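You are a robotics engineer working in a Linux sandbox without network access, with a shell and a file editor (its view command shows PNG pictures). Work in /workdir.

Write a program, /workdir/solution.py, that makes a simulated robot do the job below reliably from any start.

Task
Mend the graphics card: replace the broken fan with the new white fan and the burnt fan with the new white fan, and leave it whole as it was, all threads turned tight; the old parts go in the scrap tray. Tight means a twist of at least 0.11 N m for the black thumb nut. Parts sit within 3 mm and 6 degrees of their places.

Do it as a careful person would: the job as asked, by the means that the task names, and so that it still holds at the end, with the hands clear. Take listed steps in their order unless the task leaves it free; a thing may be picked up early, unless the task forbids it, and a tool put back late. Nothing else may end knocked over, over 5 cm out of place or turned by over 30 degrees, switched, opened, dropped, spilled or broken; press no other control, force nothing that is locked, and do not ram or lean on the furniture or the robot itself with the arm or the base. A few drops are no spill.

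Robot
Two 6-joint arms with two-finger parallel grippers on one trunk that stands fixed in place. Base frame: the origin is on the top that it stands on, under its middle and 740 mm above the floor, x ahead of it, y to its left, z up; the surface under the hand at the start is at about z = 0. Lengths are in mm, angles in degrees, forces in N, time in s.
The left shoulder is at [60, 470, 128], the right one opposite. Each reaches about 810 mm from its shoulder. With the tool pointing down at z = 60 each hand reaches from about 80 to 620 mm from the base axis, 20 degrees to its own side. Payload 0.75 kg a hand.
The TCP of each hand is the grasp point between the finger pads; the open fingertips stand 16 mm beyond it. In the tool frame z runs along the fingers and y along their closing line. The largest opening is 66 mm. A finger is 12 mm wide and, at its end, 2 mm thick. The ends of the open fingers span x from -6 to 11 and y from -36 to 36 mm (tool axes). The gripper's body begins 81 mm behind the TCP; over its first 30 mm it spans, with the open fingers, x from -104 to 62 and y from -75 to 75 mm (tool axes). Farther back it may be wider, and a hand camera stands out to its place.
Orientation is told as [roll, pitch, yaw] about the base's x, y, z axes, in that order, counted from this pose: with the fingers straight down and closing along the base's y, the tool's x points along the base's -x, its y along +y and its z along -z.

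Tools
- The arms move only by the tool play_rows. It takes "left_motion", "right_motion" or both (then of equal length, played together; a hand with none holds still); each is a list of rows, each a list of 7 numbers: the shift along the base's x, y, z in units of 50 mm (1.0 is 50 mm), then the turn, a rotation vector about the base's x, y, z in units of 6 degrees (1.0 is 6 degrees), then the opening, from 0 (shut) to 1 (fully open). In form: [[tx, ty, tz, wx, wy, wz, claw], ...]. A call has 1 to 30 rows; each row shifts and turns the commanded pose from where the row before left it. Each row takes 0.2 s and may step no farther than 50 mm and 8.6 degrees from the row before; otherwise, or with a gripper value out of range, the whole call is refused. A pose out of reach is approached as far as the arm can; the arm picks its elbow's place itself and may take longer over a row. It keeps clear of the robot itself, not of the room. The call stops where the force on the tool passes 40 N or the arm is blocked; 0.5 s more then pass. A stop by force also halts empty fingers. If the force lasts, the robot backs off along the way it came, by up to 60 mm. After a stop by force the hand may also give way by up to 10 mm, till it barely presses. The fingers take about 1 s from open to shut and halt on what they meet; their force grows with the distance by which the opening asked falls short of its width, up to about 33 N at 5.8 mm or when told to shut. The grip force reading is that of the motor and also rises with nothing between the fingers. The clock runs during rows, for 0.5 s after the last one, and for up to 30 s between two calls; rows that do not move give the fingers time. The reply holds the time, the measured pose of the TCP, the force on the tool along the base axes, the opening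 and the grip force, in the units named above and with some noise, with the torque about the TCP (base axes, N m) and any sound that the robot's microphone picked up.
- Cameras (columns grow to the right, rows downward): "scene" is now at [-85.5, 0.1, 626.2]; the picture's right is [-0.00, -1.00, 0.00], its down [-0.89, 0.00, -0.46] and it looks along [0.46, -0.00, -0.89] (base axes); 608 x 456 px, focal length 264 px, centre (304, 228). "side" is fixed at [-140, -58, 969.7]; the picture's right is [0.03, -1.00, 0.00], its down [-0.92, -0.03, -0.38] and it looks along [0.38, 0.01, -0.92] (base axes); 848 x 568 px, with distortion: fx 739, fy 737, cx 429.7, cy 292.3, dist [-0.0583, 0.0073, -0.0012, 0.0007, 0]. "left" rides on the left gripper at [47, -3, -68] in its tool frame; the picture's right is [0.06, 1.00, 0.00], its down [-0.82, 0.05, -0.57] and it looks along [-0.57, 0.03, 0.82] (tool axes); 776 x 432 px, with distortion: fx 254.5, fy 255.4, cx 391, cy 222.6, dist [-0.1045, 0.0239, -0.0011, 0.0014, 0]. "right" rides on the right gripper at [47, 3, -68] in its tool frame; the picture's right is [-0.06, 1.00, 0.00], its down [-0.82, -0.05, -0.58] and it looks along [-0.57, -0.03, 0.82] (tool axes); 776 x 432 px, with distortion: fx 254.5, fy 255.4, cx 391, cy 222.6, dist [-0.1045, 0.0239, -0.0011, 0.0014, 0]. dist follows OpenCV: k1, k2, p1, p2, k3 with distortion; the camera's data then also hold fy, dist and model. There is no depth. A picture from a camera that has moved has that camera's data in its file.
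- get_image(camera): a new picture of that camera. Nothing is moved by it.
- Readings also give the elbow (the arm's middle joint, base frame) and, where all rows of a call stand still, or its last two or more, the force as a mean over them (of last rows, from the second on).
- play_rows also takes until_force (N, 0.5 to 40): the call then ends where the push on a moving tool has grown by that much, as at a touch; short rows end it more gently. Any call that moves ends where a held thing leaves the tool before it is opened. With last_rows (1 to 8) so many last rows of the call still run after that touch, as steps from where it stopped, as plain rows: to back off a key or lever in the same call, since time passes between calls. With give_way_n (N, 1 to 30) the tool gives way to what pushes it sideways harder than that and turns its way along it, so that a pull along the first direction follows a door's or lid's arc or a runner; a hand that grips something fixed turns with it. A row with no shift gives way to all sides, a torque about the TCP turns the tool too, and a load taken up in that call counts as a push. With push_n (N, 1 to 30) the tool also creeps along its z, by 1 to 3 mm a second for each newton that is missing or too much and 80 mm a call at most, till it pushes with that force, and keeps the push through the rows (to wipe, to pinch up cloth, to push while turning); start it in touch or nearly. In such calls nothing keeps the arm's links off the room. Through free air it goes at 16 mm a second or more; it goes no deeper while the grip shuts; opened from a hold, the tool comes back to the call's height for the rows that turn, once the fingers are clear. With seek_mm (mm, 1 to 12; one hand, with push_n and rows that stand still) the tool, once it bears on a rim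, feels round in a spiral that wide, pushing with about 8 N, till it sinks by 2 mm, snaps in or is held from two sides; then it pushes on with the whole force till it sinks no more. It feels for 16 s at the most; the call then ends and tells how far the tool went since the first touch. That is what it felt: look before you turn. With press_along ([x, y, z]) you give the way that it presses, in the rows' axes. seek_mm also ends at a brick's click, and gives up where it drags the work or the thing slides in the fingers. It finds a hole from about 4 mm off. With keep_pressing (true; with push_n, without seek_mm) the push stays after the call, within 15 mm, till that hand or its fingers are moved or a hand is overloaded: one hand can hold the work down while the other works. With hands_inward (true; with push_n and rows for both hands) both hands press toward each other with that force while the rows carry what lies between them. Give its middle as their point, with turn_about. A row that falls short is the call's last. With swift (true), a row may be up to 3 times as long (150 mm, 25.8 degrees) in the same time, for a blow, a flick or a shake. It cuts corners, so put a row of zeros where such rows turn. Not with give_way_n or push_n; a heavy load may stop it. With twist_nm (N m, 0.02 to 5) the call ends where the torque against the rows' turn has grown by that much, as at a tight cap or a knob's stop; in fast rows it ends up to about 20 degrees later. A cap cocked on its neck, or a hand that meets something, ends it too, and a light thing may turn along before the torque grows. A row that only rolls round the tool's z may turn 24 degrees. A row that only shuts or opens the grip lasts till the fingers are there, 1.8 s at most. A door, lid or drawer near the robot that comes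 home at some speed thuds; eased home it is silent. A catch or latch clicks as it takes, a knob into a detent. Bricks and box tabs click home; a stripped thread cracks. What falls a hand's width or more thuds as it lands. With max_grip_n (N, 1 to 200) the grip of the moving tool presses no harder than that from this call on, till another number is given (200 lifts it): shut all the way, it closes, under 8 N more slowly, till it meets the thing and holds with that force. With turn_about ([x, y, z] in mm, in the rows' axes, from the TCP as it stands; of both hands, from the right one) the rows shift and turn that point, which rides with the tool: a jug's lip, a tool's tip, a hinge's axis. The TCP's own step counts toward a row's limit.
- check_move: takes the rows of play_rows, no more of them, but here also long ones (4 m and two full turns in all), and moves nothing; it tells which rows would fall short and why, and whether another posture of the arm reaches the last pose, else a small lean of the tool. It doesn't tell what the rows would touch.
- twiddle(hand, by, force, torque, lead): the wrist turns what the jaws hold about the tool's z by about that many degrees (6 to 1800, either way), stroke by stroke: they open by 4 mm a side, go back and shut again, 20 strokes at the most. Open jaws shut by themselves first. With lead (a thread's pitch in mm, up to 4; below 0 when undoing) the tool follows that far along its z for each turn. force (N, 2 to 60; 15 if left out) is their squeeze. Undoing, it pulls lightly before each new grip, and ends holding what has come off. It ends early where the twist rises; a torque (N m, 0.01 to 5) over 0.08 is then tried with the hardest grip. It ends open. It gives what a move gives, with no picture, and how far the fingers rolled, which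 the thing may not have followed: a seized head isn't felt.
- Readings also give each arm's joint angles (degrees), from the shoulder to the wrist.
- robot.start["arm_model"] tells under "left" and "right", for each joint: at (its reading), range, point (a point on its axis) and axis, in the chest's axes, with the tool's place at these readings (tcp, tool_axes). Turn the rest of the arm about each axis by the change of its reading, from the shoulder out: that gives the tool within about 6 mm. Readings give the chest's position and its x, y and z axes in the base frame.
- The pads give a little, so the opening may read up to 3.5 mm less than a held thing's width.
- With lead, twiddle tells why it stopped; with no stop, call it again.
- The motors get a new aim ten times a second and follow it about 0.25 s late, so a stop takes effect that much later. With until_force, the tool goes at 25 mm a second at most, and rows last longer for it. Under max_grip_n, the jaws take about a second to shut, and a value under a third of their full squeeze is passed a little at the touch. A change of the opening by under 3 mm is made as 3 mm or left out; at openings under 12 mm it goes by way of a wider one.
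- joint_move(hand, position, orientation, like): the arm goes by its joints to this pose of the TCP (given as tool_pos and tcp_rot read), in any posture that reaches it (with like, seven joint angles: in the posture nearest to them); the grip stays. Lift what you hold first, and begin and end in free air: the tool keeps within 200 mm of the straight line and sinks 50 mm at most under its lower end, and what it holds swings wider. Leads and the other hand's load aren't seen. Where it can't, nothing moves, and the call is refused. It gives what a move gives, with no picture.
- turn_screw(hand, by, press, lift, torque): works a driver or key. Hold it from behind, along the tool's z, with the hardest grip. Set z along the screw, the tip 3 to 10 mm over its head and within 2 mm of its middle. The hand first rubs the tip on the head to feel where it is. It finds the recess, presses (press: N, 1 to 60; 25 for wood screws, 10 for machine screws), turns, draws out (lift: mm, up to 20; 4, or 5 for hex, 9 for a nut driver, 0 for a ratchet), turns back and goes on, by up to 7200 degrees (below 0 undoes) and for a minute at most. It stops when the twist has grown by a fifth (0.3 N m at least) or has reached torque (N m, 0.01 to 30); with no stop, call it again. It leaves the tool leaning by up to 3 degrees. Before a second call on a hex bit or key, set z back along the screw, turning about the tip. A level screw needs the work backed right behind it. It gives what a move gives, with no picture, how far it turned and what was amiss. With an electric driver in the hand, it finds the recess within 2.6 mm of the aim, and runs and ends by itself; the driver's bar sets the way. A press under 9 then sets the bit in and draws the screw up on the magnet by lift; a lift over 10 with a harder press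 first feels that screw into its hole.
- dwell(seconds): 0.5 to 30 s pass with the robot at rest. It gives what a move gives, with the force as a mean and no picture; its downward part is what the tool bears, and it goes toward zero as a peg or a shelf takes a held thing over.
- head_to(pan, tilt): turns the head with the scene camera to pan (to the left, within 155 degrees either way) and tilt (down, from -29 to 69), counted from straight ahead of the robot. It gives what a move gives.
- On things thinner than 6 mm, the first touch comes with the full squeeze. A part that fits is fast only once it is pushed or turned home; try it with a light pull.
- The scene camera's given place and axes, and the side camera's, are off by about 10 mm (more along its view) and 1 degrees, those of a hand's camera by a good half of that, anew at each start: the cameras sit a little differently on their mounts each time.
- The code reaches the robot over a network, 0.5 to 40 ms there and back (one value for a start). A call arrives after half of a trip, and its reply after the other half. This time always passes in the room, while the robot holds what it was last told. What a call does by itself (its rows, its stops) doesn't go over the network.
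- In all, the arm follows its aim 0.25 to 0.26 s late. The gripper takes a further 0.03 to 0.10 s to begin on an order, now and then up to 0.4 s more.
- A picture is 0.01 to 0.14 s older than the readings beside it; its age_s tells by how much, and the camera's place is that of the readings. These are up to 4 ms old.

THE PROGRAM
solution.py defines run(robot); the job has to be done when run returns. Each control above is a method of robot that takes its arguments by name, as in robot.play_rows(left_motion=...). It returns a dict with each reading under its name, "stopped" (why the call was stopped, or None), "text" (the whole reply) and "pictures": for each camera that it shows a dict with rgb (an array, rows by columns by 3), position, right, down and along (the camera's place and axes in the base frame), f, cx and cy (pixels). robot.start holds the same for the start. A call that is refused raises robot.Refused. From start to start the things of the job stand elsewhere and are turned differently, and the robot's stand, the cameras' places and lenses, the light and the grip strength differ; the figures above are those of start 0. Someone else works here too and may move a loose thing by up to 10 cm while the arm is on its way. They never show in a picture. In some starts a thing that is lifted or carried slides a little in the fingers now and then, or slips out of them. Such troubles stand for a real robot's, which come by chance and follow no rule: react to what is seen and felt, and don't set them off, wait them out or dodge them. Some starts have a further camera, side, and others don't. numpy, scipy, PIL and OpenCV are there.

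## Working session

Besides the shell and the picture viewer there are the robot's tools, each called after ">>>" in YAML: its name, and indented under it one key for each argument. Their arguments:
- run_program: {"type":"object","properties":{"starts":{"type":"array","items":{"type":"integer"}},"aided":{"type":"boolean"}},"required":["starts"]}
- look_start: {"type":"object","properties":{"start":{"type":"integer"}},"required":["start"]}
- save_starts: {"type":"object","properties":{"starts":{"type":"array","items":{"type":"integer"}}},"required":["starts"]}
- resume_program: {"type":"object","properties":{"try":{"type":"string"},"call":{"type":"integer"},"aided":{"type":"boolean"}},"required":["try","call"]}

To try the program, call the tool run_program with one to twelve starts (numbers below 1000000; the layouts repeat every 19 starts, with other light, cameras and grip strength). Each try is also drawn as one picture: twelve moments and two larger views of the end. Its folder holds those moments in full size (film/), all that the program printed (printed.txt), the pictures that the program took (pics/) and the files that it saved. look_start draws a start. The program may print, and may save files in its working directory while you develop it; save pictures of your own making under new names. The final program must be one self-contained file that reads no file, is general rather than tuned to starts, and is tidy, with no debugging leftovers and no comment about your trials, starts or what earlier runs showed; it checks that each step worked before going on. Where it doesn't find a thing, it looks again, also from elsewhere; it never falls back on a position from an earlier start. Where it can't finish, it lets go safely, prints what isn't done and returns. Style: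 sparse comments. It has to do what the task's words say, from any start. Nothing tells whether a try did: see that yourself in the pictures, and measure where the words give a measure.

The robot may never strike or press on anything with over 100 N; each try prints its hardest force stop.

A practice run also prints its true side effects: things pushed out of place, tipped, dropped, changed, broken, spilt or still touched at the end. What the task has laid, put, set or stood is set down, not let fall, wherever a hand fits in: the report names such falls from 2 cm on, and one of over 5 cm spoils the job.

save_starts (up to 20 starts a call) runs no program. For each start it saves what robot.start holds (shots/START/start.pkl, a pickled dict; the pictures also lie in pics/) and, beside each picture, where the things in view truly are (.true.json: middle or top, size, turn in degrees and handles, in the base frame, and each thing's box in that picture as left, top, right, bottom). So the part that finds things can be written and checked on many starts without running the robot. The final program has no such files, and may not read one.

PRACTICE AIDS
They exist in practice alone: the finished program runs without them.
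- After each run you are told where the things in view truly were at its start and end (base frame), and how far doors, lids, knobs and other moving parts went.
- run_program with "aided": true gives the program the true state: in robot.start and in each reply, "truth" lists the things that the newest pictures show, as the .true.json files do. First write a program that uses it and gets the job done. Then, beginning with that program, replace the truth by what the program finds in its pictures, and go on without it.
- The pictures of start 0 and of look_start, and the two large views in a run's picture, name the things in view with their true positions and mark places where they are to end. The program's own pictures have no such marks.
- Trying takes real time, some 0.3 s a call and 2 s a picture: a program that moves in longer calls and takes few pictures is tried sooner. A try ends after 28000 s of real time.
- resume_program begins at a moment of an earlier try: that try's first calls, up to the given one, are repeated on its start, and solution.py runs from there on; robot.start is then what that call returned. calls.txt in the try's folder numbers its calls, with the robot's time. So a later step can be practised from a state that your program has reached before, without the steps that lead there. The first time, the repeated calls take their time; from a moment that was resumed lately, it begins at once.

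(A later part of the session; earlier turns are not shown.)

```bash
cd /workdir && ls && wc -l src/* && cat src/a_geom.py src/b_vision.py
```

```text
base.py
build.py
cams10.pkl
core.py
dev.py
dev2.py
ed.py
exp.py
fing.pkl
fing1.py
fing2.py
fing3.pkl
fing3.py
kin.py
ortho.py
pics
runs
sheet.py
shots
show.py
solution.py
src
start0
t1.py
t2.py
t3.py
v
vis.py
   94 src/a_geom.py
  176 src/b_vision.py
  158 src/c_things.py
  369 src/d_arm.py
  496 src/e_job.py
   58 src/y_dev.py
 1351 total
"""Mends the graphics card: nuts and shroud off, two fans swapped, shroud and nuts on again.

Lengths are in mm and angles in degrees. A thing's frame lies in the middle of its underside.
"""
import contextlib
import itertools

import cv2
import numpy as np
from scipy import linalg, ndimage
from scipy.spatial.transform import Rotation

DOWN = np.diag([-1., 1., -1.])
JOINTS = [0, 1, 3, 4, 5, 6]
WRIST = np.arange(6) > 2
TIP = 15.
HAND = 200.
REACH = 582.
TRAVEL_Z = 130.
SEATS = (-58, 0, 58)
STUDS = (-99, 99)
SEAT_Z, SHROUD_Z, NUT_Z, THREAD_Z = 48., 54., 63., 68.4


class Trouble(Exception):
    """A step did not work out."""


# ---------------------------------------------------------------- geometry

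def rot(vector):
    return Rotation.from_rotvec(np.radians(vector)).as_matrix()


def pose(R, p):
    T = np.eye(4)
    T[:3, :3], T[:3, 3] = R, p
    return T


def inv(T):
    return pose(T[:3, :3].T, -T[:3, :3].T @ T[:3, 3])


def apply(T, points):
    return np.asarray(points, float) @ T[:3, :3].T + T[:3, 3]


def twist(x):
    return pose(rot(x[3:]), x[:3])


def flat(x, y, z=0., yaw=0.):
    return twist([x, y, z, 0, 0, yaw])


def up(T, by):
    return flat(0, 0, by) @ T


def down(p, yaw=0., pitch=0.):
    return pose(rot([0, 0, yaw]) @ rot([0, pitch, 0]) @ DOWN, p)


def diff(A, B=np.eye(4)):
    turn = Rotation.from_matrix(A[:3, :3] @ B[:3, :3].T).as_rotvec()
    return np.r_[A[:3, 3] - B[:3, 3], np.degrees(turn)]


def heading(T):
    return np.degrees(np.arctan2(-T[0, 1], T[1, 1]))


def slant(T):
    return np.degrees(np.arccos(min(1., abs(T[2, 2]))))


def level(T):
    return flat(*T[:3, 3], heading(T))


def apart(A, B):
    return np.hypot(*(A - B)[:2, 3])


def wrap(angle, period=360.):
    return (angle + period / 2) % period - period / 2


def box(x, y, half_x, half_y):
    """Signed distance from a rectangle."""
    return np.maximum(abs(x) - half_x, abs(y) - half_y)


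# ---------------------------------------------------------------- pictures

def sample(image, uv, border=cv2.BORDER_REPLICATE):
    uv = np.clip(uv, -1e4, 1e4).astype(np.float32)
    return cv2.remap(image, uv[..., 0], uv[..., 1], cv2.INTER_LINEAR, borderMode=border)


def ramp(x, low, high):
    return np.clip((x - low) / (high - low), 0, 1)


def redness(rgb):
    r, g, b = np.moveaxis(rgb, -1, 0)
    return ramp((r - g - 1.5 * abs(g - b)) / (r + g + b + 30), .02, .12)


def blueness(rgb):
    return (rgb[..., 2] - rgb[..., 0]) / (rgb.sum(-1) + 30)


def brightness(rgb):
    return np.log(rgb.max(-1) + 15)


def dotness(rgb, step):
    """Small bright spots with dark all round: the screws in a fan's corners."""
    light = cv2.GaussianBlur(np.log(rgb.mean(-1) + 15), (0, 0), .5 / step)
    a = np.arange(-np.ceil(4 / step), np.ceil(4 / step) + 1) * step
    circle = abs(np.hypot(*np.meshgrid(a, a)) - 3.3) < step / 2
    return ramp(light - cv2.dilate(light, circle.astype(np.uint8)), 0, .25)


class View:
    def __init__(self, picture):
        self.rgb = np.asarray(picture['rgb'], np.float32)
        self.f = np.array([picture['f'], picture.get('fy', picture['f'])], float)
        self.c = np.array([picture['cx'], picture['cy']], float)
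        self.dist = np.array(picture.get('dist', np.zeros(5)), float)
        axes = np.array([picture['right'], picture['down'], picture['along']]).T
        self.T = pose(Rotation.from_matrix(axes).as_matrix(), picture['position'])
        self.free = np.ones(self.rgb.shape[:2], np.float32)

    def project(self, P):
        z = np.maximum(P[..., 2], 1e-3)
        x, y = P[..., 0] / z, P[..., 1] / z
        k1, k2, p1, p2, k3 = self.dist
        r2 = np.minimum(x * x + y * y, 9)
        d = 1 + r2 * (k1 + r2 * (k2 + r2 * k3))
        return self.c + self.f * np.stack([x * d + 2 * p1 * x * y + p2 * (r2 + 2 * x * x),
                                           y * d + p1 * (r2 + 2 * y * y) + 2 * p2 * x * y], -1)

    def read(self, X, x, y, z):
        """Colours at points of the frame X, and whether they are in sight."""
        P = apply(X, np.stack(np.broadcast_arrays(x, y, z), -1))
        uv = self.project(P)
        return sample(self.rgb, uv), (sample(self.free, uv, cv2.BORDER_CONSTANT) > .99) & (P[..., 2] > 10)

    def hide(self, outline):
        mask = np.zeros(self.free.shape, np.uint8)
        cv2.fillPoly(mask, [np.round(np.clip(outline, -3000, 3000)).astype(np.int32)], 1)
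        self.free[cv2.dilate(mask, np.ones((7, 7), np.uint8)) > 0] = 0

    def normals(self, X, E):
        P = apply(X, E[:, :3])
        uv = self.project(P)
        along = self.project(P + .2 * E[:, 3:6] @ X[:3, :3].T) - uv
        along /= np.linalg.norm(along, axis=1)[:, None] + 1e-9
        across = along[:, ::-1] * [1, -1]
        outward = self.project(P + .2 * E[:, 6:9] @ X[:3, :3].T) - uv
        return uv, across * np.where((across * outward).sum(1) < 0, -1, 1)[:, None], along


# Edge points are rows of place, direction and outward normal.

def line(a, b, normal, step=3.):
    a, b = np.array(a, float), np.array(b, float)
    length = np.linalg.norm(b - a)
    n = max(1, round(length / step))
    places = a + (np.arange(n)[:, None] + .5) / n * (b - a)
    return np.hstack([places, np.tile((b - a) / length, (n, 1)), np.tile(normal, (n, 1))])


def ring(centre, radius, sign=1, n=36):
    a = np.arange(n) * 2 * np.pi / n
    out = np.c_[np.cos(a), np.sin(a), 0 * a]
    return np.hstack([centre + radius * out, np.cross([0, 0, 1], out), sign * out])


def moved(T, E):
    return np.hstack([apply(T, E[:, :3]), E[:, 3:6] @ T[:3, :3].T, E[:, 6:] @ T[:3, :3].T])


def facing(X, E):
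    return ((inv(X)[:3, 3] - E[:, :3]) * E[:, 6:]).sum(1)


def silhouette(X, half_x, half_y, top, corner):
    """Outline of a box: its top edges, and its bottom edges on the sides that face the camera."""
    x, y = half_x - corner, half_y - corner
    E = np.vstack([line([-x, s * half_y, top], [x, s * half_y, top], [0, s, 0]) for s in (-1, 1)]
                  + [line([s * half_x, -y, top], [s * half_x, y, top], [s, 0, 0]) for s in (-1, 1)])
    E[facing(X, E) > 0, 2] = 0
    return E


def steepest(channel, uv, across, along, reach):
    """Offset and slope of the steepest fall of the channel along each normal."""
    d = np.arange(-reach - 1.5, reach + 1.51, .5)
    profile = sum(sample(channel, uv[:, None] + d[:, None] * across[:, None] + k * along[:, None]) for k in (-1, 0, 1))
    slope = -ndimage.gaussian_filter1d(profile, 1.5, axis=1, order=1, mode='nearest') * 2 / 3
    score = slope * np.exp(-.5 * (d / (reach + 1)) ** 2)
    score[:, 1:-1] *= (slope[:, 1:-1] >= slope[:, 2:]) & (slope[:, 1:-1] >= slope[:, :-2])
    k, i = np.arange(len(uv)), score[:, 2:-2].argmax(1) + 2
    a, b, c = slope[k, i - 1], slope[k, i], slope[k, i + 1]
    return d[i] + .25 * np.clip((a - c) / np.minimum(a - 2 * b + c, -1e-6), -1, 1), b * (score[k, i] > 0)


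def fit(view, place, edges, P, reaches, x):
    """Fits the model's pose in the camera, place(x), to the picture from x on; the prior is 0 with covariance P.

    Returns x, its covariance, the number of edge points found and their share of those in sight.
    """
    prior = np.linalg.inv(P)
    for reach in reaches:
        X = place(x)
        parts, in_sight = [], 0
        for channel, E in edges(view, X):
            uv, across, along = view.normals(X, E)
            seen = view.read(X, *E[None, :, :3].transpose(2, 0, 1))[1][0]
            d, slope = steepest(channel, uv, across, along, reach)
            parts.append(np.hstack([E[:, :3], uv + across * d[:, None], across])[seen & (slope > 2.5)])
            in_sight += seen.sum()
        points, found, across = np.hsplit(np.vstack(parts), [3, 5])
        if len(points) < 8:
            return x, P, 0, 0.

        def residual(x):
            return ((view.project(apply(place(x), points)) - found) * across).sum(1)

        r = residual(x)
        J = np.array([(residual(x + d) - r) * 100 for d in np.eye(len(x)) * .01]).T
        dx = np.zeros(len(x))
        for scale in np.geomspace(max(reach / 2, .6), max(reach / 8, .5), 6):
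            w = (1 + ((r + J @ dx) / scale) ** 2) ** -1.5 / max(.8, reach / 3) ** 2
            H = J.T @ (w[:, None] * J) + prior
            dx = -np.linalg.solve(H, J.T @ (w * r) + prior @ x)
        x = x + dx
    good = int((abs(residual(x)) < 1).sum())
    return x, np.linalg.inv(H), good, good / in_sight


def match(view, X, pattern, span, turns, step):
    """Slides and turns a pattern in the frame X; returns its best places as (score, pose in that frame)."""
    top, radius, evidence, template = pattern
    k, n = int(np.ceil(radius / step)), int(span / step)
    grid = np.arange(-n - k, n + k + 1) * step
    rgb, seen = view.read(X, grid[:, None], grid, top)
    seen = seen.astype(np.float32)
    shown = evidence(rgb, step).astype(np.float32) * seen
    x, y = np.meshgrid(grid[n:-n], grid[n:-n], indexing='ij')
    scores = []
    for turn in np.radians(turns):
        weights = template(x * np.cos(turn) + y * np.sin(turn), y * np.cos(turn) - x * np.sin(turn))
        score = 0
        for sign in (1, -1):
            mask = (weights * sign > 0).astype(np.float32)
            if mask.any():
                total, share = (cv2.matchTemplate(m, mask / mask.sum(), cv2.TM_CCORR) for m in (shown, seen))
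                score = score + np.where(share > .25, sign * total / np.maximum(share, .25), -9) - .15 * (1 - share)
        scores.append(score)
    best, turn = np.max(scores, 0), np.asarray(turns)[np.argmax(scores, 0)]
    peaks = np.argwhere((best == ndimage.maximum_filter(best, k | 1)) & (best > 0))
    found = [(best[i, j], flat((i - n) * step, (j - n) * step, 0, turn[i, j])) for i, j in peaks]
    return sorted(found, key=lambda item: -item[0])
```

```bash
cd /workdir && cat src/c_things.py
```

```text
# ---------------------------------------------------------------- the things

def band(distance, inner, outer):
    """Template: 1 inside a shape and -1 in a band round it."""
    return 1. * (distance < 0) - ((distance > inner) & (distance < outer))


def screw_edges(view, fans):
    E = np.vstack([ring([x, y, 12], 1.9, 1, 10) for x in (-20.5, 20.5) for y in (-20.5, 20.5)])
    return view.rgb.mean(2), np.vstack([moved(T, E) for T in fans])


def screw_template(x, y):
    return 1. * (np.hypot(abs(x) - 20.5, abs(y) - 20.5) < 1.2)


class Thing:
    """near and far: patterns for a hand's camera and the head's, as (height, radius, evidence, template)."""
    period, step, turn_step, turn_limit = 180, 2., 2, 25
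    spread = (20, 20, 1.5, .3, .3, 10)
    reaches = (12, 8, 5, 3, 2)
    least, likeness = 50, .55
    play, reaches_held, least_held = (3, .5, 3, .7, 5, .7), (10, 6, 3, 2), 40
    pad, room = 3, 14

    def __init__(self, name, T=None, seat=None):
        self.name, self.T, self.seat, self.fallen = name, T, seat, False

    @property
    def far(self):
        return self.near

    def turns(self, limit):
        n = int(min(limit, self.period / 2) / self.turn_step)
        return np.arange(-n, n + 1) * self.turn_step

    def grip(self, yaw, pitch=0):
        """The tool's pose in the thing's frame when it holds the thing."""
        return down([0, 0, self.grip_z + abs(pitch) / 25], yaw, pitch) @ flat(-self.pad, 0, -TIP)


class Shroud(Thing):
    size, width, grip_z = (108, 29, 9), 58, 1.8
    near = (9, 125, lambda rgb, step: redness(rgb),
            lambda x, y: band(np.maximum(box(x, y, 107, 28), 23 - np.hypot(np.minimum(abs(x), abs(abs(x) - 58)), y)), 3, 12))

    def edges(self, view, X):
        E = np.vstack([line([s * 108, a, 9], [s * 108, a + 13, 9], [s, 0, 0]) for s in (-1, 1) for a in (-25, 12)]
                      + [ring([x, 0, 9], 22, -1) for x in SEATS])
        sides = silhouette(X, 108, 29, 9, 4)
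        red = view.rgb @ np.float32([1, -.5, -.5])
        return [(red, np.vstack([sides[sides[:, 7] != 0], E[facing(X, E) < 3]]))]


class Card(Thing):
    """The card in its clamp, seen by its shroud or, when that is off, by the fans in their seats."""
    size = (145, 60, 81)
    spread = (20, 20, .1, .03, .03, 10)

    def __init__(self):
        super().__init__('graphics card')
        self.covered = True
        self.fans = {x: flat(x, 0, SEAT_Z) for x in SEATS}

    step = property(lambda self: 2. if self.covered else .8)
    turn_step = property(lambda self: 2 if self.covered else 1)
    reaches = property(lambda self: (16, 10, 6, 3, 2) if self.covered else (4, 3, 2, 2))
    least = property(lambda self: 50 if self.covered else 30)
    likeness = property(lambda self: .55 if self.covered else .8)

    @property
    def near(self):
        if self.covered:
            return (NUT_Z,) + Shroud.near[1:]
        return SEAT_Z + 12, 86, dotness, lambda x, y: sum(screw_template(x - seat, y) for seat in self.fans)

    @property
    def far(self):
        if self.covered:
            return self.near
        return (SEAT_Z, 140, lambda rgb, step: ramp(-blueness(rgb), -.1, -.02) - redness(rgb),
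                lambda x, y: band(box(x, y, 105, 26), 16, 30))

    def edges(self, view, X):
        if self.covered:
            lift = flat(0, 0, SHROUD_Z)
            return [(channel, moved(lift, E)) for channel, E in Shroud.edges(self, view, X @ lift)]
        side = line([-2.4, 5, 60], [2.4, 5, 60], [0, 1, 0], 1.2)
        E = np.vstack([moved(flat(x, 0, 0, a), side) for x in STUDS for a in range(0, 360, 60)])
        brass = view.rgb @ np.float32([.5, .5, -1])
        return [screw_edges(view, self.fans.values()), (brass, E[facing(X, E) < 0])]


class Fan(Thing):
    size, width, grip_z = (25, 25, 12), 50, 3.5
    period, step, turn_step, turn_limit = 90, .7, 3, 45
    spread = (20, 20, 4, 1.5, 1.5, 10)
    reaches = (4, 3, 2, 2)
    least = 24
    reaches_held, least_held = (8, 5, 3, 2), 18
    near = (12, 32, dotness, screw_template)

    def __init__(self, name, new, seat=None):
        super().__init__(name, seat=seat)
        self.new, self.likeness = new, .6 if new else .4

    @property
    def far(self):
        if self.new:
            return 12, 30, lambda rgb, step: np.log(rgb.min(-1) + 15) / 1.5, lambda x, y: band(np.hypot(x, y) - 13, 9, 14)
        return 8, 46, lambda rgb, step: -brightness(rgb), lambda x, y: band(np.hypot(x, y) - 27, 10, 18) * (np.hypot(x, y) > 12)

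    def edges(self, view, X):
        return [screw_edges(view, [np.eye(4)])]


def around(view, X, radii, z):
    a = np.radians(np.arange(0, 360, 5.))
    r = np.array(radii, float)[:, None]
    return (a,) + view.read(X, r * np.cos(a), r * np.sin(a), z)


def hub_colour(view, X):
    return np.median(around(view, X, [7.5], 11.5)[1][0], 0)


def blade_phase(view, X):
    """Direction of one of the seven blades, in the fan's frame."""
    a, rgb, _ = around(view, X, [13, 15, 17, 19], 7)
    light = np.clip(rgb.mean(-1) / np.percentile(rgb.mean(-1), 50), 0, 1).mean(0)
    return np.degrees(np.angle((light * np.exp(7j * a)).sum())) / 7


class Nut(Thing):
    size, width, grip_z = (9, 9, 18), 18, 6.5
    period, step, pad, room = 0, 1., 0, 13
    turned = 0
    spread = (20, 20, 2, .05, .05, .05)
    reaches = (5, 3, 2, 2)
    least, likeness = 18, .85
    play, reaches_held, least_held = (2, .3, 2, .3, .5, .3), (8, 5, 3, 2), 8
    near = (13, 22, lambda rgb, step: -brightness(rgb), lambda x, y: band(np.hypot(x, y) - 8, 6, 12))

    def edges(self, view, X):
        rings = np.array([ring([0, 0, z], r) for r, z in ((8.8, 18), (8.8, 6), (7, 0))])
        eye = inv(X)[:3, 3]
        out = ((rings[..., :2] - eye[:2]) * rings[..., 6:8]).sum(-1) / (eye[2] - rings[..., 2])
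        return [(-view.rgb.max(2), rings[out.argmax(0), np.arange(rings.shape[1])])]


class Tray(Thing):
    size = (85, 55, 28)
    near = (14, 122, lambda rgb, step: redness(rgb), lambda x, y: band(box(x, y, 82, 52), 8, 20))

    def edges(self, view, X):
        return [(view.rgb @ np.float32([1, -.5, -.5]), silhouette(X, *self.size, 8))]
```

```bash
cd /workdir && cat src/d_arm.py
```

```text
# ---------------------------------------------------------------- the arms

def finger_edges(width):
    E = np.vstack([line([8.54, 2.16, 14], [15.74, 18, -22], [1, 0, .5], 1.6),
                   line([6.5, .04, 15.12], [.5, -.06, 14.9], [0, -.2, 1], .75),
                   line([-2.23, .15, 13], [-23.28, 6.02, -45], [-1, 0, 0], 2)])
    E[:, 1] += width / 2
    return np.vstack([E, E * np.tile([1, -1, 1], 3)])


def camera_mount(view, given, width):
    """The hand camera's true pose in the tool's frame, from the fingers in its picture."""
    E, light = finger_edges(width), view.rgb.max(2)
    soft = cv2.GaussianBlur(np.clip(light, 40, 100), (0, 0), 2)
    across = view.normals(inv(given), E)[1]
    shifts = np.array(list(itertools.product(range(-12, 13), range(-12, 13), range(-20, 21, 2))))
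    uv = view.project(apply(inv(given), E[:, :3]) - shifts[:, None])
    best = shifts[(sample(soft, uv + 3 * across) - sample(soft, uv - 3 * across)).mean(1).argmax()]
    x, _, _, share = fit(view, lambda x: inv(given @ twist(x)), lambda *_: [(-light, E)],
                         np.diag([6, 6, 10, .75, .75, .75]) ** 2, (6, 3, 2, 2), np.r_[best, 0, 0, 0])
    return given @ twist(x), share


def about_pads(x):
    return flat(0, 0, 10) @ twist(x) @ flat(0, 0, -10)


def polyline(points):
    return np.vstack([np.linspace(a, b, 8) for a, b in zip(points, points[1:])])


class Chain:
    """An arm's kinematics."""

    def __init__(self, start, hand):
        model, chest = start['arm_model'][hand], np.array(start['chest position'])
        self.zero = np.array(model['at'])[JOINTS]
        self.points = np.array(model['point'])[JOINTS] + chest
        self.axes = np.array(model['axis'])[JOINTS]
        self.axes /= np.linalg.norm(self.axes, axis=1)[:, None]
        self.tool = pose(Rotation.from_matrix(np.array(model['tool_axes']).T).as_matrix(), model['tcp'] + chest)

    def links(self, q):
        turns = [pose(R, p - R @ p) for p, R in zip(self.points, rot(self.axes * (q - self.zero)[:, None]))]
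        return np.array(list(itertools.accumulate(turns, np.matmul)))

    def fk(self, q):
        return self.links(q)[-1] @ self.tool

    def jacobian(self, q, ahead=0.):
        links = self.links(q)
        axes = np.einsum('nij,nj->ni', links[:, :3, :3], self.axes)
        points = np.einsum('nij,nj->ni', links[:, :3, :3], self.points) + links[:, :3, 3]
        point = apply(links[-1] @ self.tool, [0, 0, ahead])
        return np.vstack([np.radians(np.cross(axes, point - points)).T, axes.T])

    def ik(self, T, q):
        for _ in range(60):
            step = np.linalg.solve(self.jacobian(q), diff(T, self.fk(q)))
            q = q + step / max(1, abs(step).max() / 12)
            if abs(step).max() < 1e-3:
                return q
        raise Trouble('a pose is out of reach')


class Arm:
    """Moves one arm in true poses.

    The joints' offsets from their readings are estimated from the pictures, together with the pose of the
    thing looked at. Their sag and friction are learned as the arm moves, and the aim leads them by that much.
    """
    FRICTION = np.array([.36, .68, .35, .06, .06, .4])
    SCATTER = np.array([.1, .12, .18, .08, .08, .15])

    def __init__(self, robot, hand):
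        self.robot, self.hand = robot, hand
        self.chain = Chain(robot.start, hand)
        self.shoulder = self.chain.points[1]
        self.read(robot.start)
        self.command, self.aim, self.opening = self.reading, self.q, 1.
        self.drag = np.c_[np.zeros(6), self.FRICTION]
        self.drag_P = np.array([np.diag(s) ** 2 for s in zip([.15, .4, .3, .1, .1, .15], [.1, .2, .1, 0, 0, .12])])
        self.offsets, self.q_seen = np.zeros(6), self.q
        self.P = np.diag([1, 1.5, 1.5, 2.5, 2.5, 3] + [0] * 6) ** 2
        self.subject = self.held = self.hold = self.view = None
        self.in_step = False
        self.given_mount = self.mount = inv(self.reading) @ View(robot.start['pictures'][hand]).T
        self.clockwise = -np.sign(self.chain.jacobian(self.q)[5, 5])

    def read(self, reply):
        self.position, self.angles = reply[self.hand + '_tool_pos'], reply[self.hand + '_tcp_rot']
        self.joints = reply[self.hand + '_joint angles']
        self.reading = pose(Rotation.from_euler('xyz', self.angles, degrees=True).as_matrix() @ DOWN, self.position)
        self.q = self.chain.ik(self.reading, np.array(self.joints)[JOINTS])
        self.width = reply[self.hand + '_grip_width']
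        self.torque = -np.dot(reply[self.hand + '_moment'], self.reading[:3, 2])
        self.r = reply  #dev

    def at(self):
        return self.chain.fk(self.q + self.offsets)

    # Reach

    def stretch(self, T):
        return np.linalg.norm(apply(T, [0, 0, -HAND]) - self.shoulder)

    def outward(self, T):
        way = (T[:3, 3] - self.shoulder) * [1, 1, 0]
        return way / np.linalg.norm(way)

    def bearing(self, T):
        return np.degrees(np.arctan2(*self.outward(T)[1::-1]))

    def handy_yaw(self, T, period):
        """Of the frame's like turns, the one that twists the wrist least."""
        twisted = heading(T) - self.bearing(T)
        return wrap(twisted, period) - twisted

    def within_reach(self, T):
        axis = np.cross(self.outward(T), [0, 0, 1])
        leaned = (pose(rot(axis * angle) @ T[:3, :3], T[:3, 3]) for angle in range(60))
        return next((L for L in leaned if self.stretch(L) <= REACH + 4), T)

    # Commands

    def sync(self):
        """Makes the commanded pose known again, as it is not at first or after a stop."""
        self.command, self.aim = self.reading, self.q
        self.read(self.robot.joint_move(hand=self.hand, position=self.position, orientation=self.angles, like=self.joints))
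        self.in_step = True

    def play(self, aims, opening=None):
        self.opening = self.opening if opening is None else opening
        rows, start = [], self.q
        for aim in aims:
            step = diff(self.chain.fk(aim), self.command)
            most = 8.2 if (aim - self.aim)[:5].any() else 23.6
            n = int(max(np.linalg.norm(step[:3]) / 48, np.linalg.norm(step[3:]) / most)) + 1
            rows += [(step / n / [50, 50, 50, 6, 6, 6]).tolist() + [float(self.opening)]] * n
            self.command, self.aim = self.chain.fk(aim), aim
        stopped = None
        while rows and not stopped:
            reply = self.robot.play_rows(**{self.hand + '_motion': rows[:30]})
            self.read(reply)
            rows, stopped = rows[30:], reply['stopped']
            dev_reply(self, reply)  #dev
        self.drag_P[:, 0, 0] += (.006 * abs(self.q - start)[:5].max()) ** 2
        if stopped:
            self.command, self.aim, self.in_step = self.reading, self.q, False
        if self.held and self.width < self.held.width - 5:
            lost, self.held = self.held, None
            lost.T = level(self.at() @ self.hold)
            lost.fallen = True
            raise Trouble(f'the {lost.name} slipped out of the fingers')
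        if stopped:
            raise Trouble(stopped)

    def lead(self, q, way=0):
        sag = self.chain.jacobian(q)[2] * [0, .11, .14, 0, 0, 0]
        return sag + self.drag[:, 0] + way * self.drag[:, 1]

    def learn(self, way, freed=False):
        miss = self.aim - self.q - self.lead(self.q, way)
        if not self.in_step or abs(miss).max() > 2:
            return
        for j in np.flatnonzero((abs(way) > .99) | WRIST & freed):
            h, P = np.array([1, way[j]]), self.drag_P[j]
            P[0, 0] += (.3 * self.SCATTER[j]) ** 2
            gain = P @ h / (h @ P @ h + self.SCATTER[j] ** 2)
            self.drag[j] += gain * miss[j]
            P -= np.outer(gain, h @ P)

    def grip(self, opening):
        self.play([self.aim], opening)

    def relax(self):
        self.play([self.q + self.lead(self.q)])

    def roll(self, by):
        self.play(np.linspace(self.aim, self.aim + [0, 0, 0, 0, 0, by * self.clockwise], int(abs(by) / 23.5) + 2)[1:])

    def roll_to(self, angle):
        self.roll(angle - self.aim[5] * self.clockwise)

    def move(self, *goals, step=35., opening=None):
        """Straight lines through free air; the last joint takes its own way so that it stays in range."""
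        q, aims, arm = self.q + self.offsets, [], np.array([1, 1, 1, 1, 1, 0])
        for goal in goals:
            end = self.chain.ik(goal, q)
            end[5] = np.clip(wrap(end[5]), -172, 172)
            start, spin = self.chain.fk(q * arm), np.array([q[5], end[5]])
            d = diff(self.chain.fk(end * arm), start)
            turn = d[3:] + [0, 0, self.clockwise * (spin[0] - spin[1])]
            n = int(max(np.linalg.norm(d[:3]) / step, np.linalg.norm(turn) / 7.5)) + 1
            for s in np.arange(1, n + 1) / n:
                p = self.chain.ik(pose(rot(d[3:] * s) @ start[:3, :3], start[:3, 3] + d[:3] * s), q * arm)
                p[5] += spin @ [1 - s, s]
                way, q = np.clip((p - q) / .05, -1, 1), p
                aims.append(q - self.offsets + self.lead(q - self.offsets, way))
        self.play(aims + aims[-1:], opening)
        self.learn(way)

    def travel(self, T, opening=None):
        here, goals = self.at(), [T]
        if apart(here, T) > 25 or np.linalg.norm(diff(here, T)[3:]) > 20:
            goals = [up(P, TRAVEL_Z - P[2, 3]) for P in (here, T) if P[2, 3] < TRAVEL_Z] + goals
        self.move(*map(self.within_reach, goals), opening=opening)

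    # Fine moves

    def nudge(self, dq, rows=2, shake=False):
        """A small step of the joints; a shake of the last one frees the wrist, which then needs no lead."""
        sticky = ~(WRIST & shake)
        way = np.sign(dq) * (abs(dq) > [.01, .01, .01, .02, .02, .15]) * sticky
        half = self.drag[:, 1] / 2
        resting = np.clip(self.aim - self.q - self.lead(self.q), -half, half) * (way == 0) * sticky
        aims = self.q + self.lead(self.q + dq, way) + resting + np.outer(np.linspace(0, 1, rows) if rows > 2 else (1, 1), dq)
        aims[0, 5] += 1.5 * shake
        self.play(aims)
        return way

    def settle(self, T, side=.6, height=1., tilt=1., yaw=.5):
        """Brings the fingertips to the pose, leaving as many of the sticky joints alone as it can."""
        weights, tips = np.array([20, 20, 1 / height, 1 / tilt, 1 / tilt, 10]), flat(0, 0, TIP)
        for attempt in range(12):
            miss, J = diff(T @ tips, self.at() @ tips), self.chain.jacobian(self.q + self.offsets, TIP)
            for large in ([], [1], [0], [2], [0, 1], [1, 2], [0, 2], [0, 1, 2]):
                used, dq = large + [3, 4, 5], np.zeros(6)
                dq[used] = np.linalg.lstsq(weights[:, None] * J[:, used], weights * miss, rcond=None)[0]
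                left = miss - J @ dq
                if max(abs(left[2]) / height, np.hypot(*left[3:5]) / tilt) < 1 + (attempt / 7) ** 2 and np.hypot(*left[:2]) < .1:
                    break
            if not large and np.hypot(*miss[:2]) < side and abs(miss[5]) < yaw:
                break
            if abs(dq).max() > 4:
                self.move(T, step=15)
            else:
                q0 = self.q  #dev
                self.learn(self.nudge(dq, shake=True), freed=True)
                if VERBOSE: dev('      nudge', miss, dq, self.q - q0 - dq)  #dev
        dev('   settle', attempt, -diff(T @ tips, self.at() @ tips))  #dev
        if np.linalg.norm(diff(T @ tips, self.at() @ tips)[:3]) > 4:
            raise Trouble('the hand does not get to its place')

    def plumb(self, q):
        """Joint step that lowers the fingertips straight by 1 mm, with the shoulder and the wrist alone."""
        dq, used = np.zeros(6), [1, 3, 4, 5]
        dq[used] = np.linalg.solve(self.chain.jacobian(q, TIP)[np.ix_([0, 1, 2, 5], used)], [0, 0, -1, 0])
        return dq

    def above(self, T, by):
        """The pose from which sinking by that much leads to T."""
        q = self.chain.ik(T, self.q)
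        return self.chain.fk(q - by * self.plumb(q - by / 2 * self.plumb(q)))

    def sink(self, by):
        """Returns the share of the way that the hand went."""
        q, before = self.q + self.offsets, apply(self.at(), [0, 0, TIP])[2]
        self.nudge(by * self.plumb(q + by / 2 * self.plumb(q)), 2 + int(abs(by) / 3))
        return (before - apply(self.at(), [0, 0, TIP])[2]) / by

    def give(self):
        """The way down that one degree of the shoulder makes: a measure for light pushes."""
        return 1 / abs(self.plumb(self.q)[1])

    def touch_down(self, limit):
        floor = self.at()[2, 3] - limit
        while self.sink(self.give()) > .65:
            if self.at()[2, 3] < floor:
                raise Trouble('nothing bears the part')

    def lean(self, shift, press, turn=0.):
        """The wrist urges the fingertips sideways while the shoulder bears down."""
        J, dq = self.chain.jacobian(self.q + self.offsets, TIP), np.zeros(6)
        dq[1] = -press / J[2, 1]
        dq[3:] = np.linalg.solve(J[[0, 1, 5], 3:], [shift[0], shift[1], turn])
        way = np.sign(dq) * [0, 1, 0, 1, 1, turn != 0] + [0, 0, .4 * np.sign(dq[1]), 0, 0, 0]
        self.play(np.linspace(self.aim, self.q + self.lead(self.q, way) + dq, 4)[1:])

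    def lift(self, by):
        goal = self.at()[2, 3] + by
        for _ in range(5):
            if self.at()[2, 3] < goal - 3:
                self.sink(self.at()[2, 3] - goal)

    # Holding

    def grasp(self, thing, grip):
        """Shuts the fingers on a thing; grip is the pose meant for the tool in the thing's frame."""
        self.grip(0)
        self.subject = None
        if abs(self.width + 1.5 - thing.width) > 2.5:
            raise Trouble(f'the fingers did not close on the {thing.name}')
        self.held, self.hold = thing, twist(diff(inv(self.at()) @ thing.T @ grip) * [1, 0, 1, 0, 1, 0]) @ inv(grip)

    def release(self, room):
        self.relax()
        thing, self.held, self.subject = self.held, None, None
        thing.T = self.at() @ self.hold
        self.grip(min(1, (thing.width + room) / 66))

    def carried(self):
        return self.at() @ self.hold

    # Seeing

    def snap(self):
        picture = self.robot.get_image(camera=self.hand)['pictures'][self.hand]
        dev_picture(self, picture)  #dev
        return View(picture)

    def picture(self, with_load=False):
        view, to_camera = self.snap(), inv(self.mount)
        rim = polyline(np.array([[-30, 8, -62], [-1.5, 0, 15], [8.4, 0, 15.2], [8.4, 1.8, 15.2], [18.5, 24, -36],
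                                 [22, 45, -45], [20, 70, -60]]) + [0, self.width / 2, 0])
        for side in (1, -1):
            uv = view.project(apply(to_camera, rim * [1, side, 1]))
            far = uv[-1, 0] + side * 600
            view.hide(np.vstack([uv, [far, uv[-1, 1]], [far, 900], [uv[0, 0], 900]]))
        if self.held and not with_load:
            loop = polyline(np.array([[1, 1, 0], [1, -1, 0], [-1, -1, 0], [-1, 1, 0], [1, 1, 0]]))
            for z in (0, .5, 1):
                view.hide(view.project(apply(to_camera @ self.hold, (loop + [0, 0, z]) * self.held.size)))
        return view

    def calibrate(self):
        self.mount, share = camera_mount(self.snap(), self.given_mount, self.width)
        dev('   mount', self.hand, diff(inv(self.given_mount) @ self.mount), share)  #dev
        return share > .6

    def seen(self, T):
        return inv(self.at() @ self.mount) @ T

    def look(self, thing, span=40, allowed=lambda T: True):
        """Finds a thing near its last known place; corrects its pose and the joints' offsets."""
        self.view = view = self.picture()
        way = abs(self.q - self.q_seen)[:5].max()
        drift = np.r_[np.array([.06, .06, .06, .15, .15]) + .01 * way, .05 + .001 * way, .1, .1, 0, 0, 0, .02]
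        found = match(view, self.seen(thing.T), thing.near, span, thing.turns(thing.turn_limit), thing.step)
        for score, D in [item for item in found if item[0] > .45 and allowed(thing.T @ item[1])][:3]:
            T, x, P = thing.T, np.r_[np.zeros(6), diff(D)], self.P + np.diag(drift ** 2)
            if thing is not self.subject or apart(D, np.eye(4)) > 8 or abs(heading(D)) > 5:
                T, x, P = level(T @ D), np.zeros(12), linalg.block_diag(P[:6, :6], np.diag(thing.spread) ** 2)

            def place(x):
                return inv(self.chain.fk(self.q + self.offsets + x[:6]) @ self.mount) @ T @ twist(x[6:])

            x, P, count, share = fit(view, place, thing.edges, P, thing.reaches, x)
            dev_look(self, thing, score, D, count, share, x, T @ twist(x[6:]))  #dev
            if count >= thing.least and share > .7:
                self.offsets, thing.T = self.offsets + x[:6], T @ twist(x[6:])
                self.P, self.subject, self.q_seen = P, thing, self.q
                return True
        dev('   NOT SEEN', thing.name, [(round(float(s), 2), diff(D)[[0, 1, 5]]) for s, D in found[:3]])  #dev
        return False

    def inspect(self):
        """Measures how the held thing sits in the fingers."""
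        thing, view = self.held, self.picture(with_load=True)
        starts = [np.array([dx, 0, dz, 0, 0, 0.]) for dx in (0, -3, 3) for dz in (0, 4)]
        fits = [fit(view, lambda x: inv(self.mount) @ about_pads(x) @ self.hold, thing.edges,
                    np.diag(thing.play) ** 2, thing.reaches_held, x) for x in starts]
        x, _, count, share = max(fits, key=lambda result: result[2] * result[3] - np.linalg.norm(result[0]))
        dev('   inspect', thing.name, x, count, round(share, 2))  #dev
        if count >= thing.least_held and share > .6:
            self.hold = about_pads(x) @ self.hold
        return count >= thing.least_held and share > .6
```

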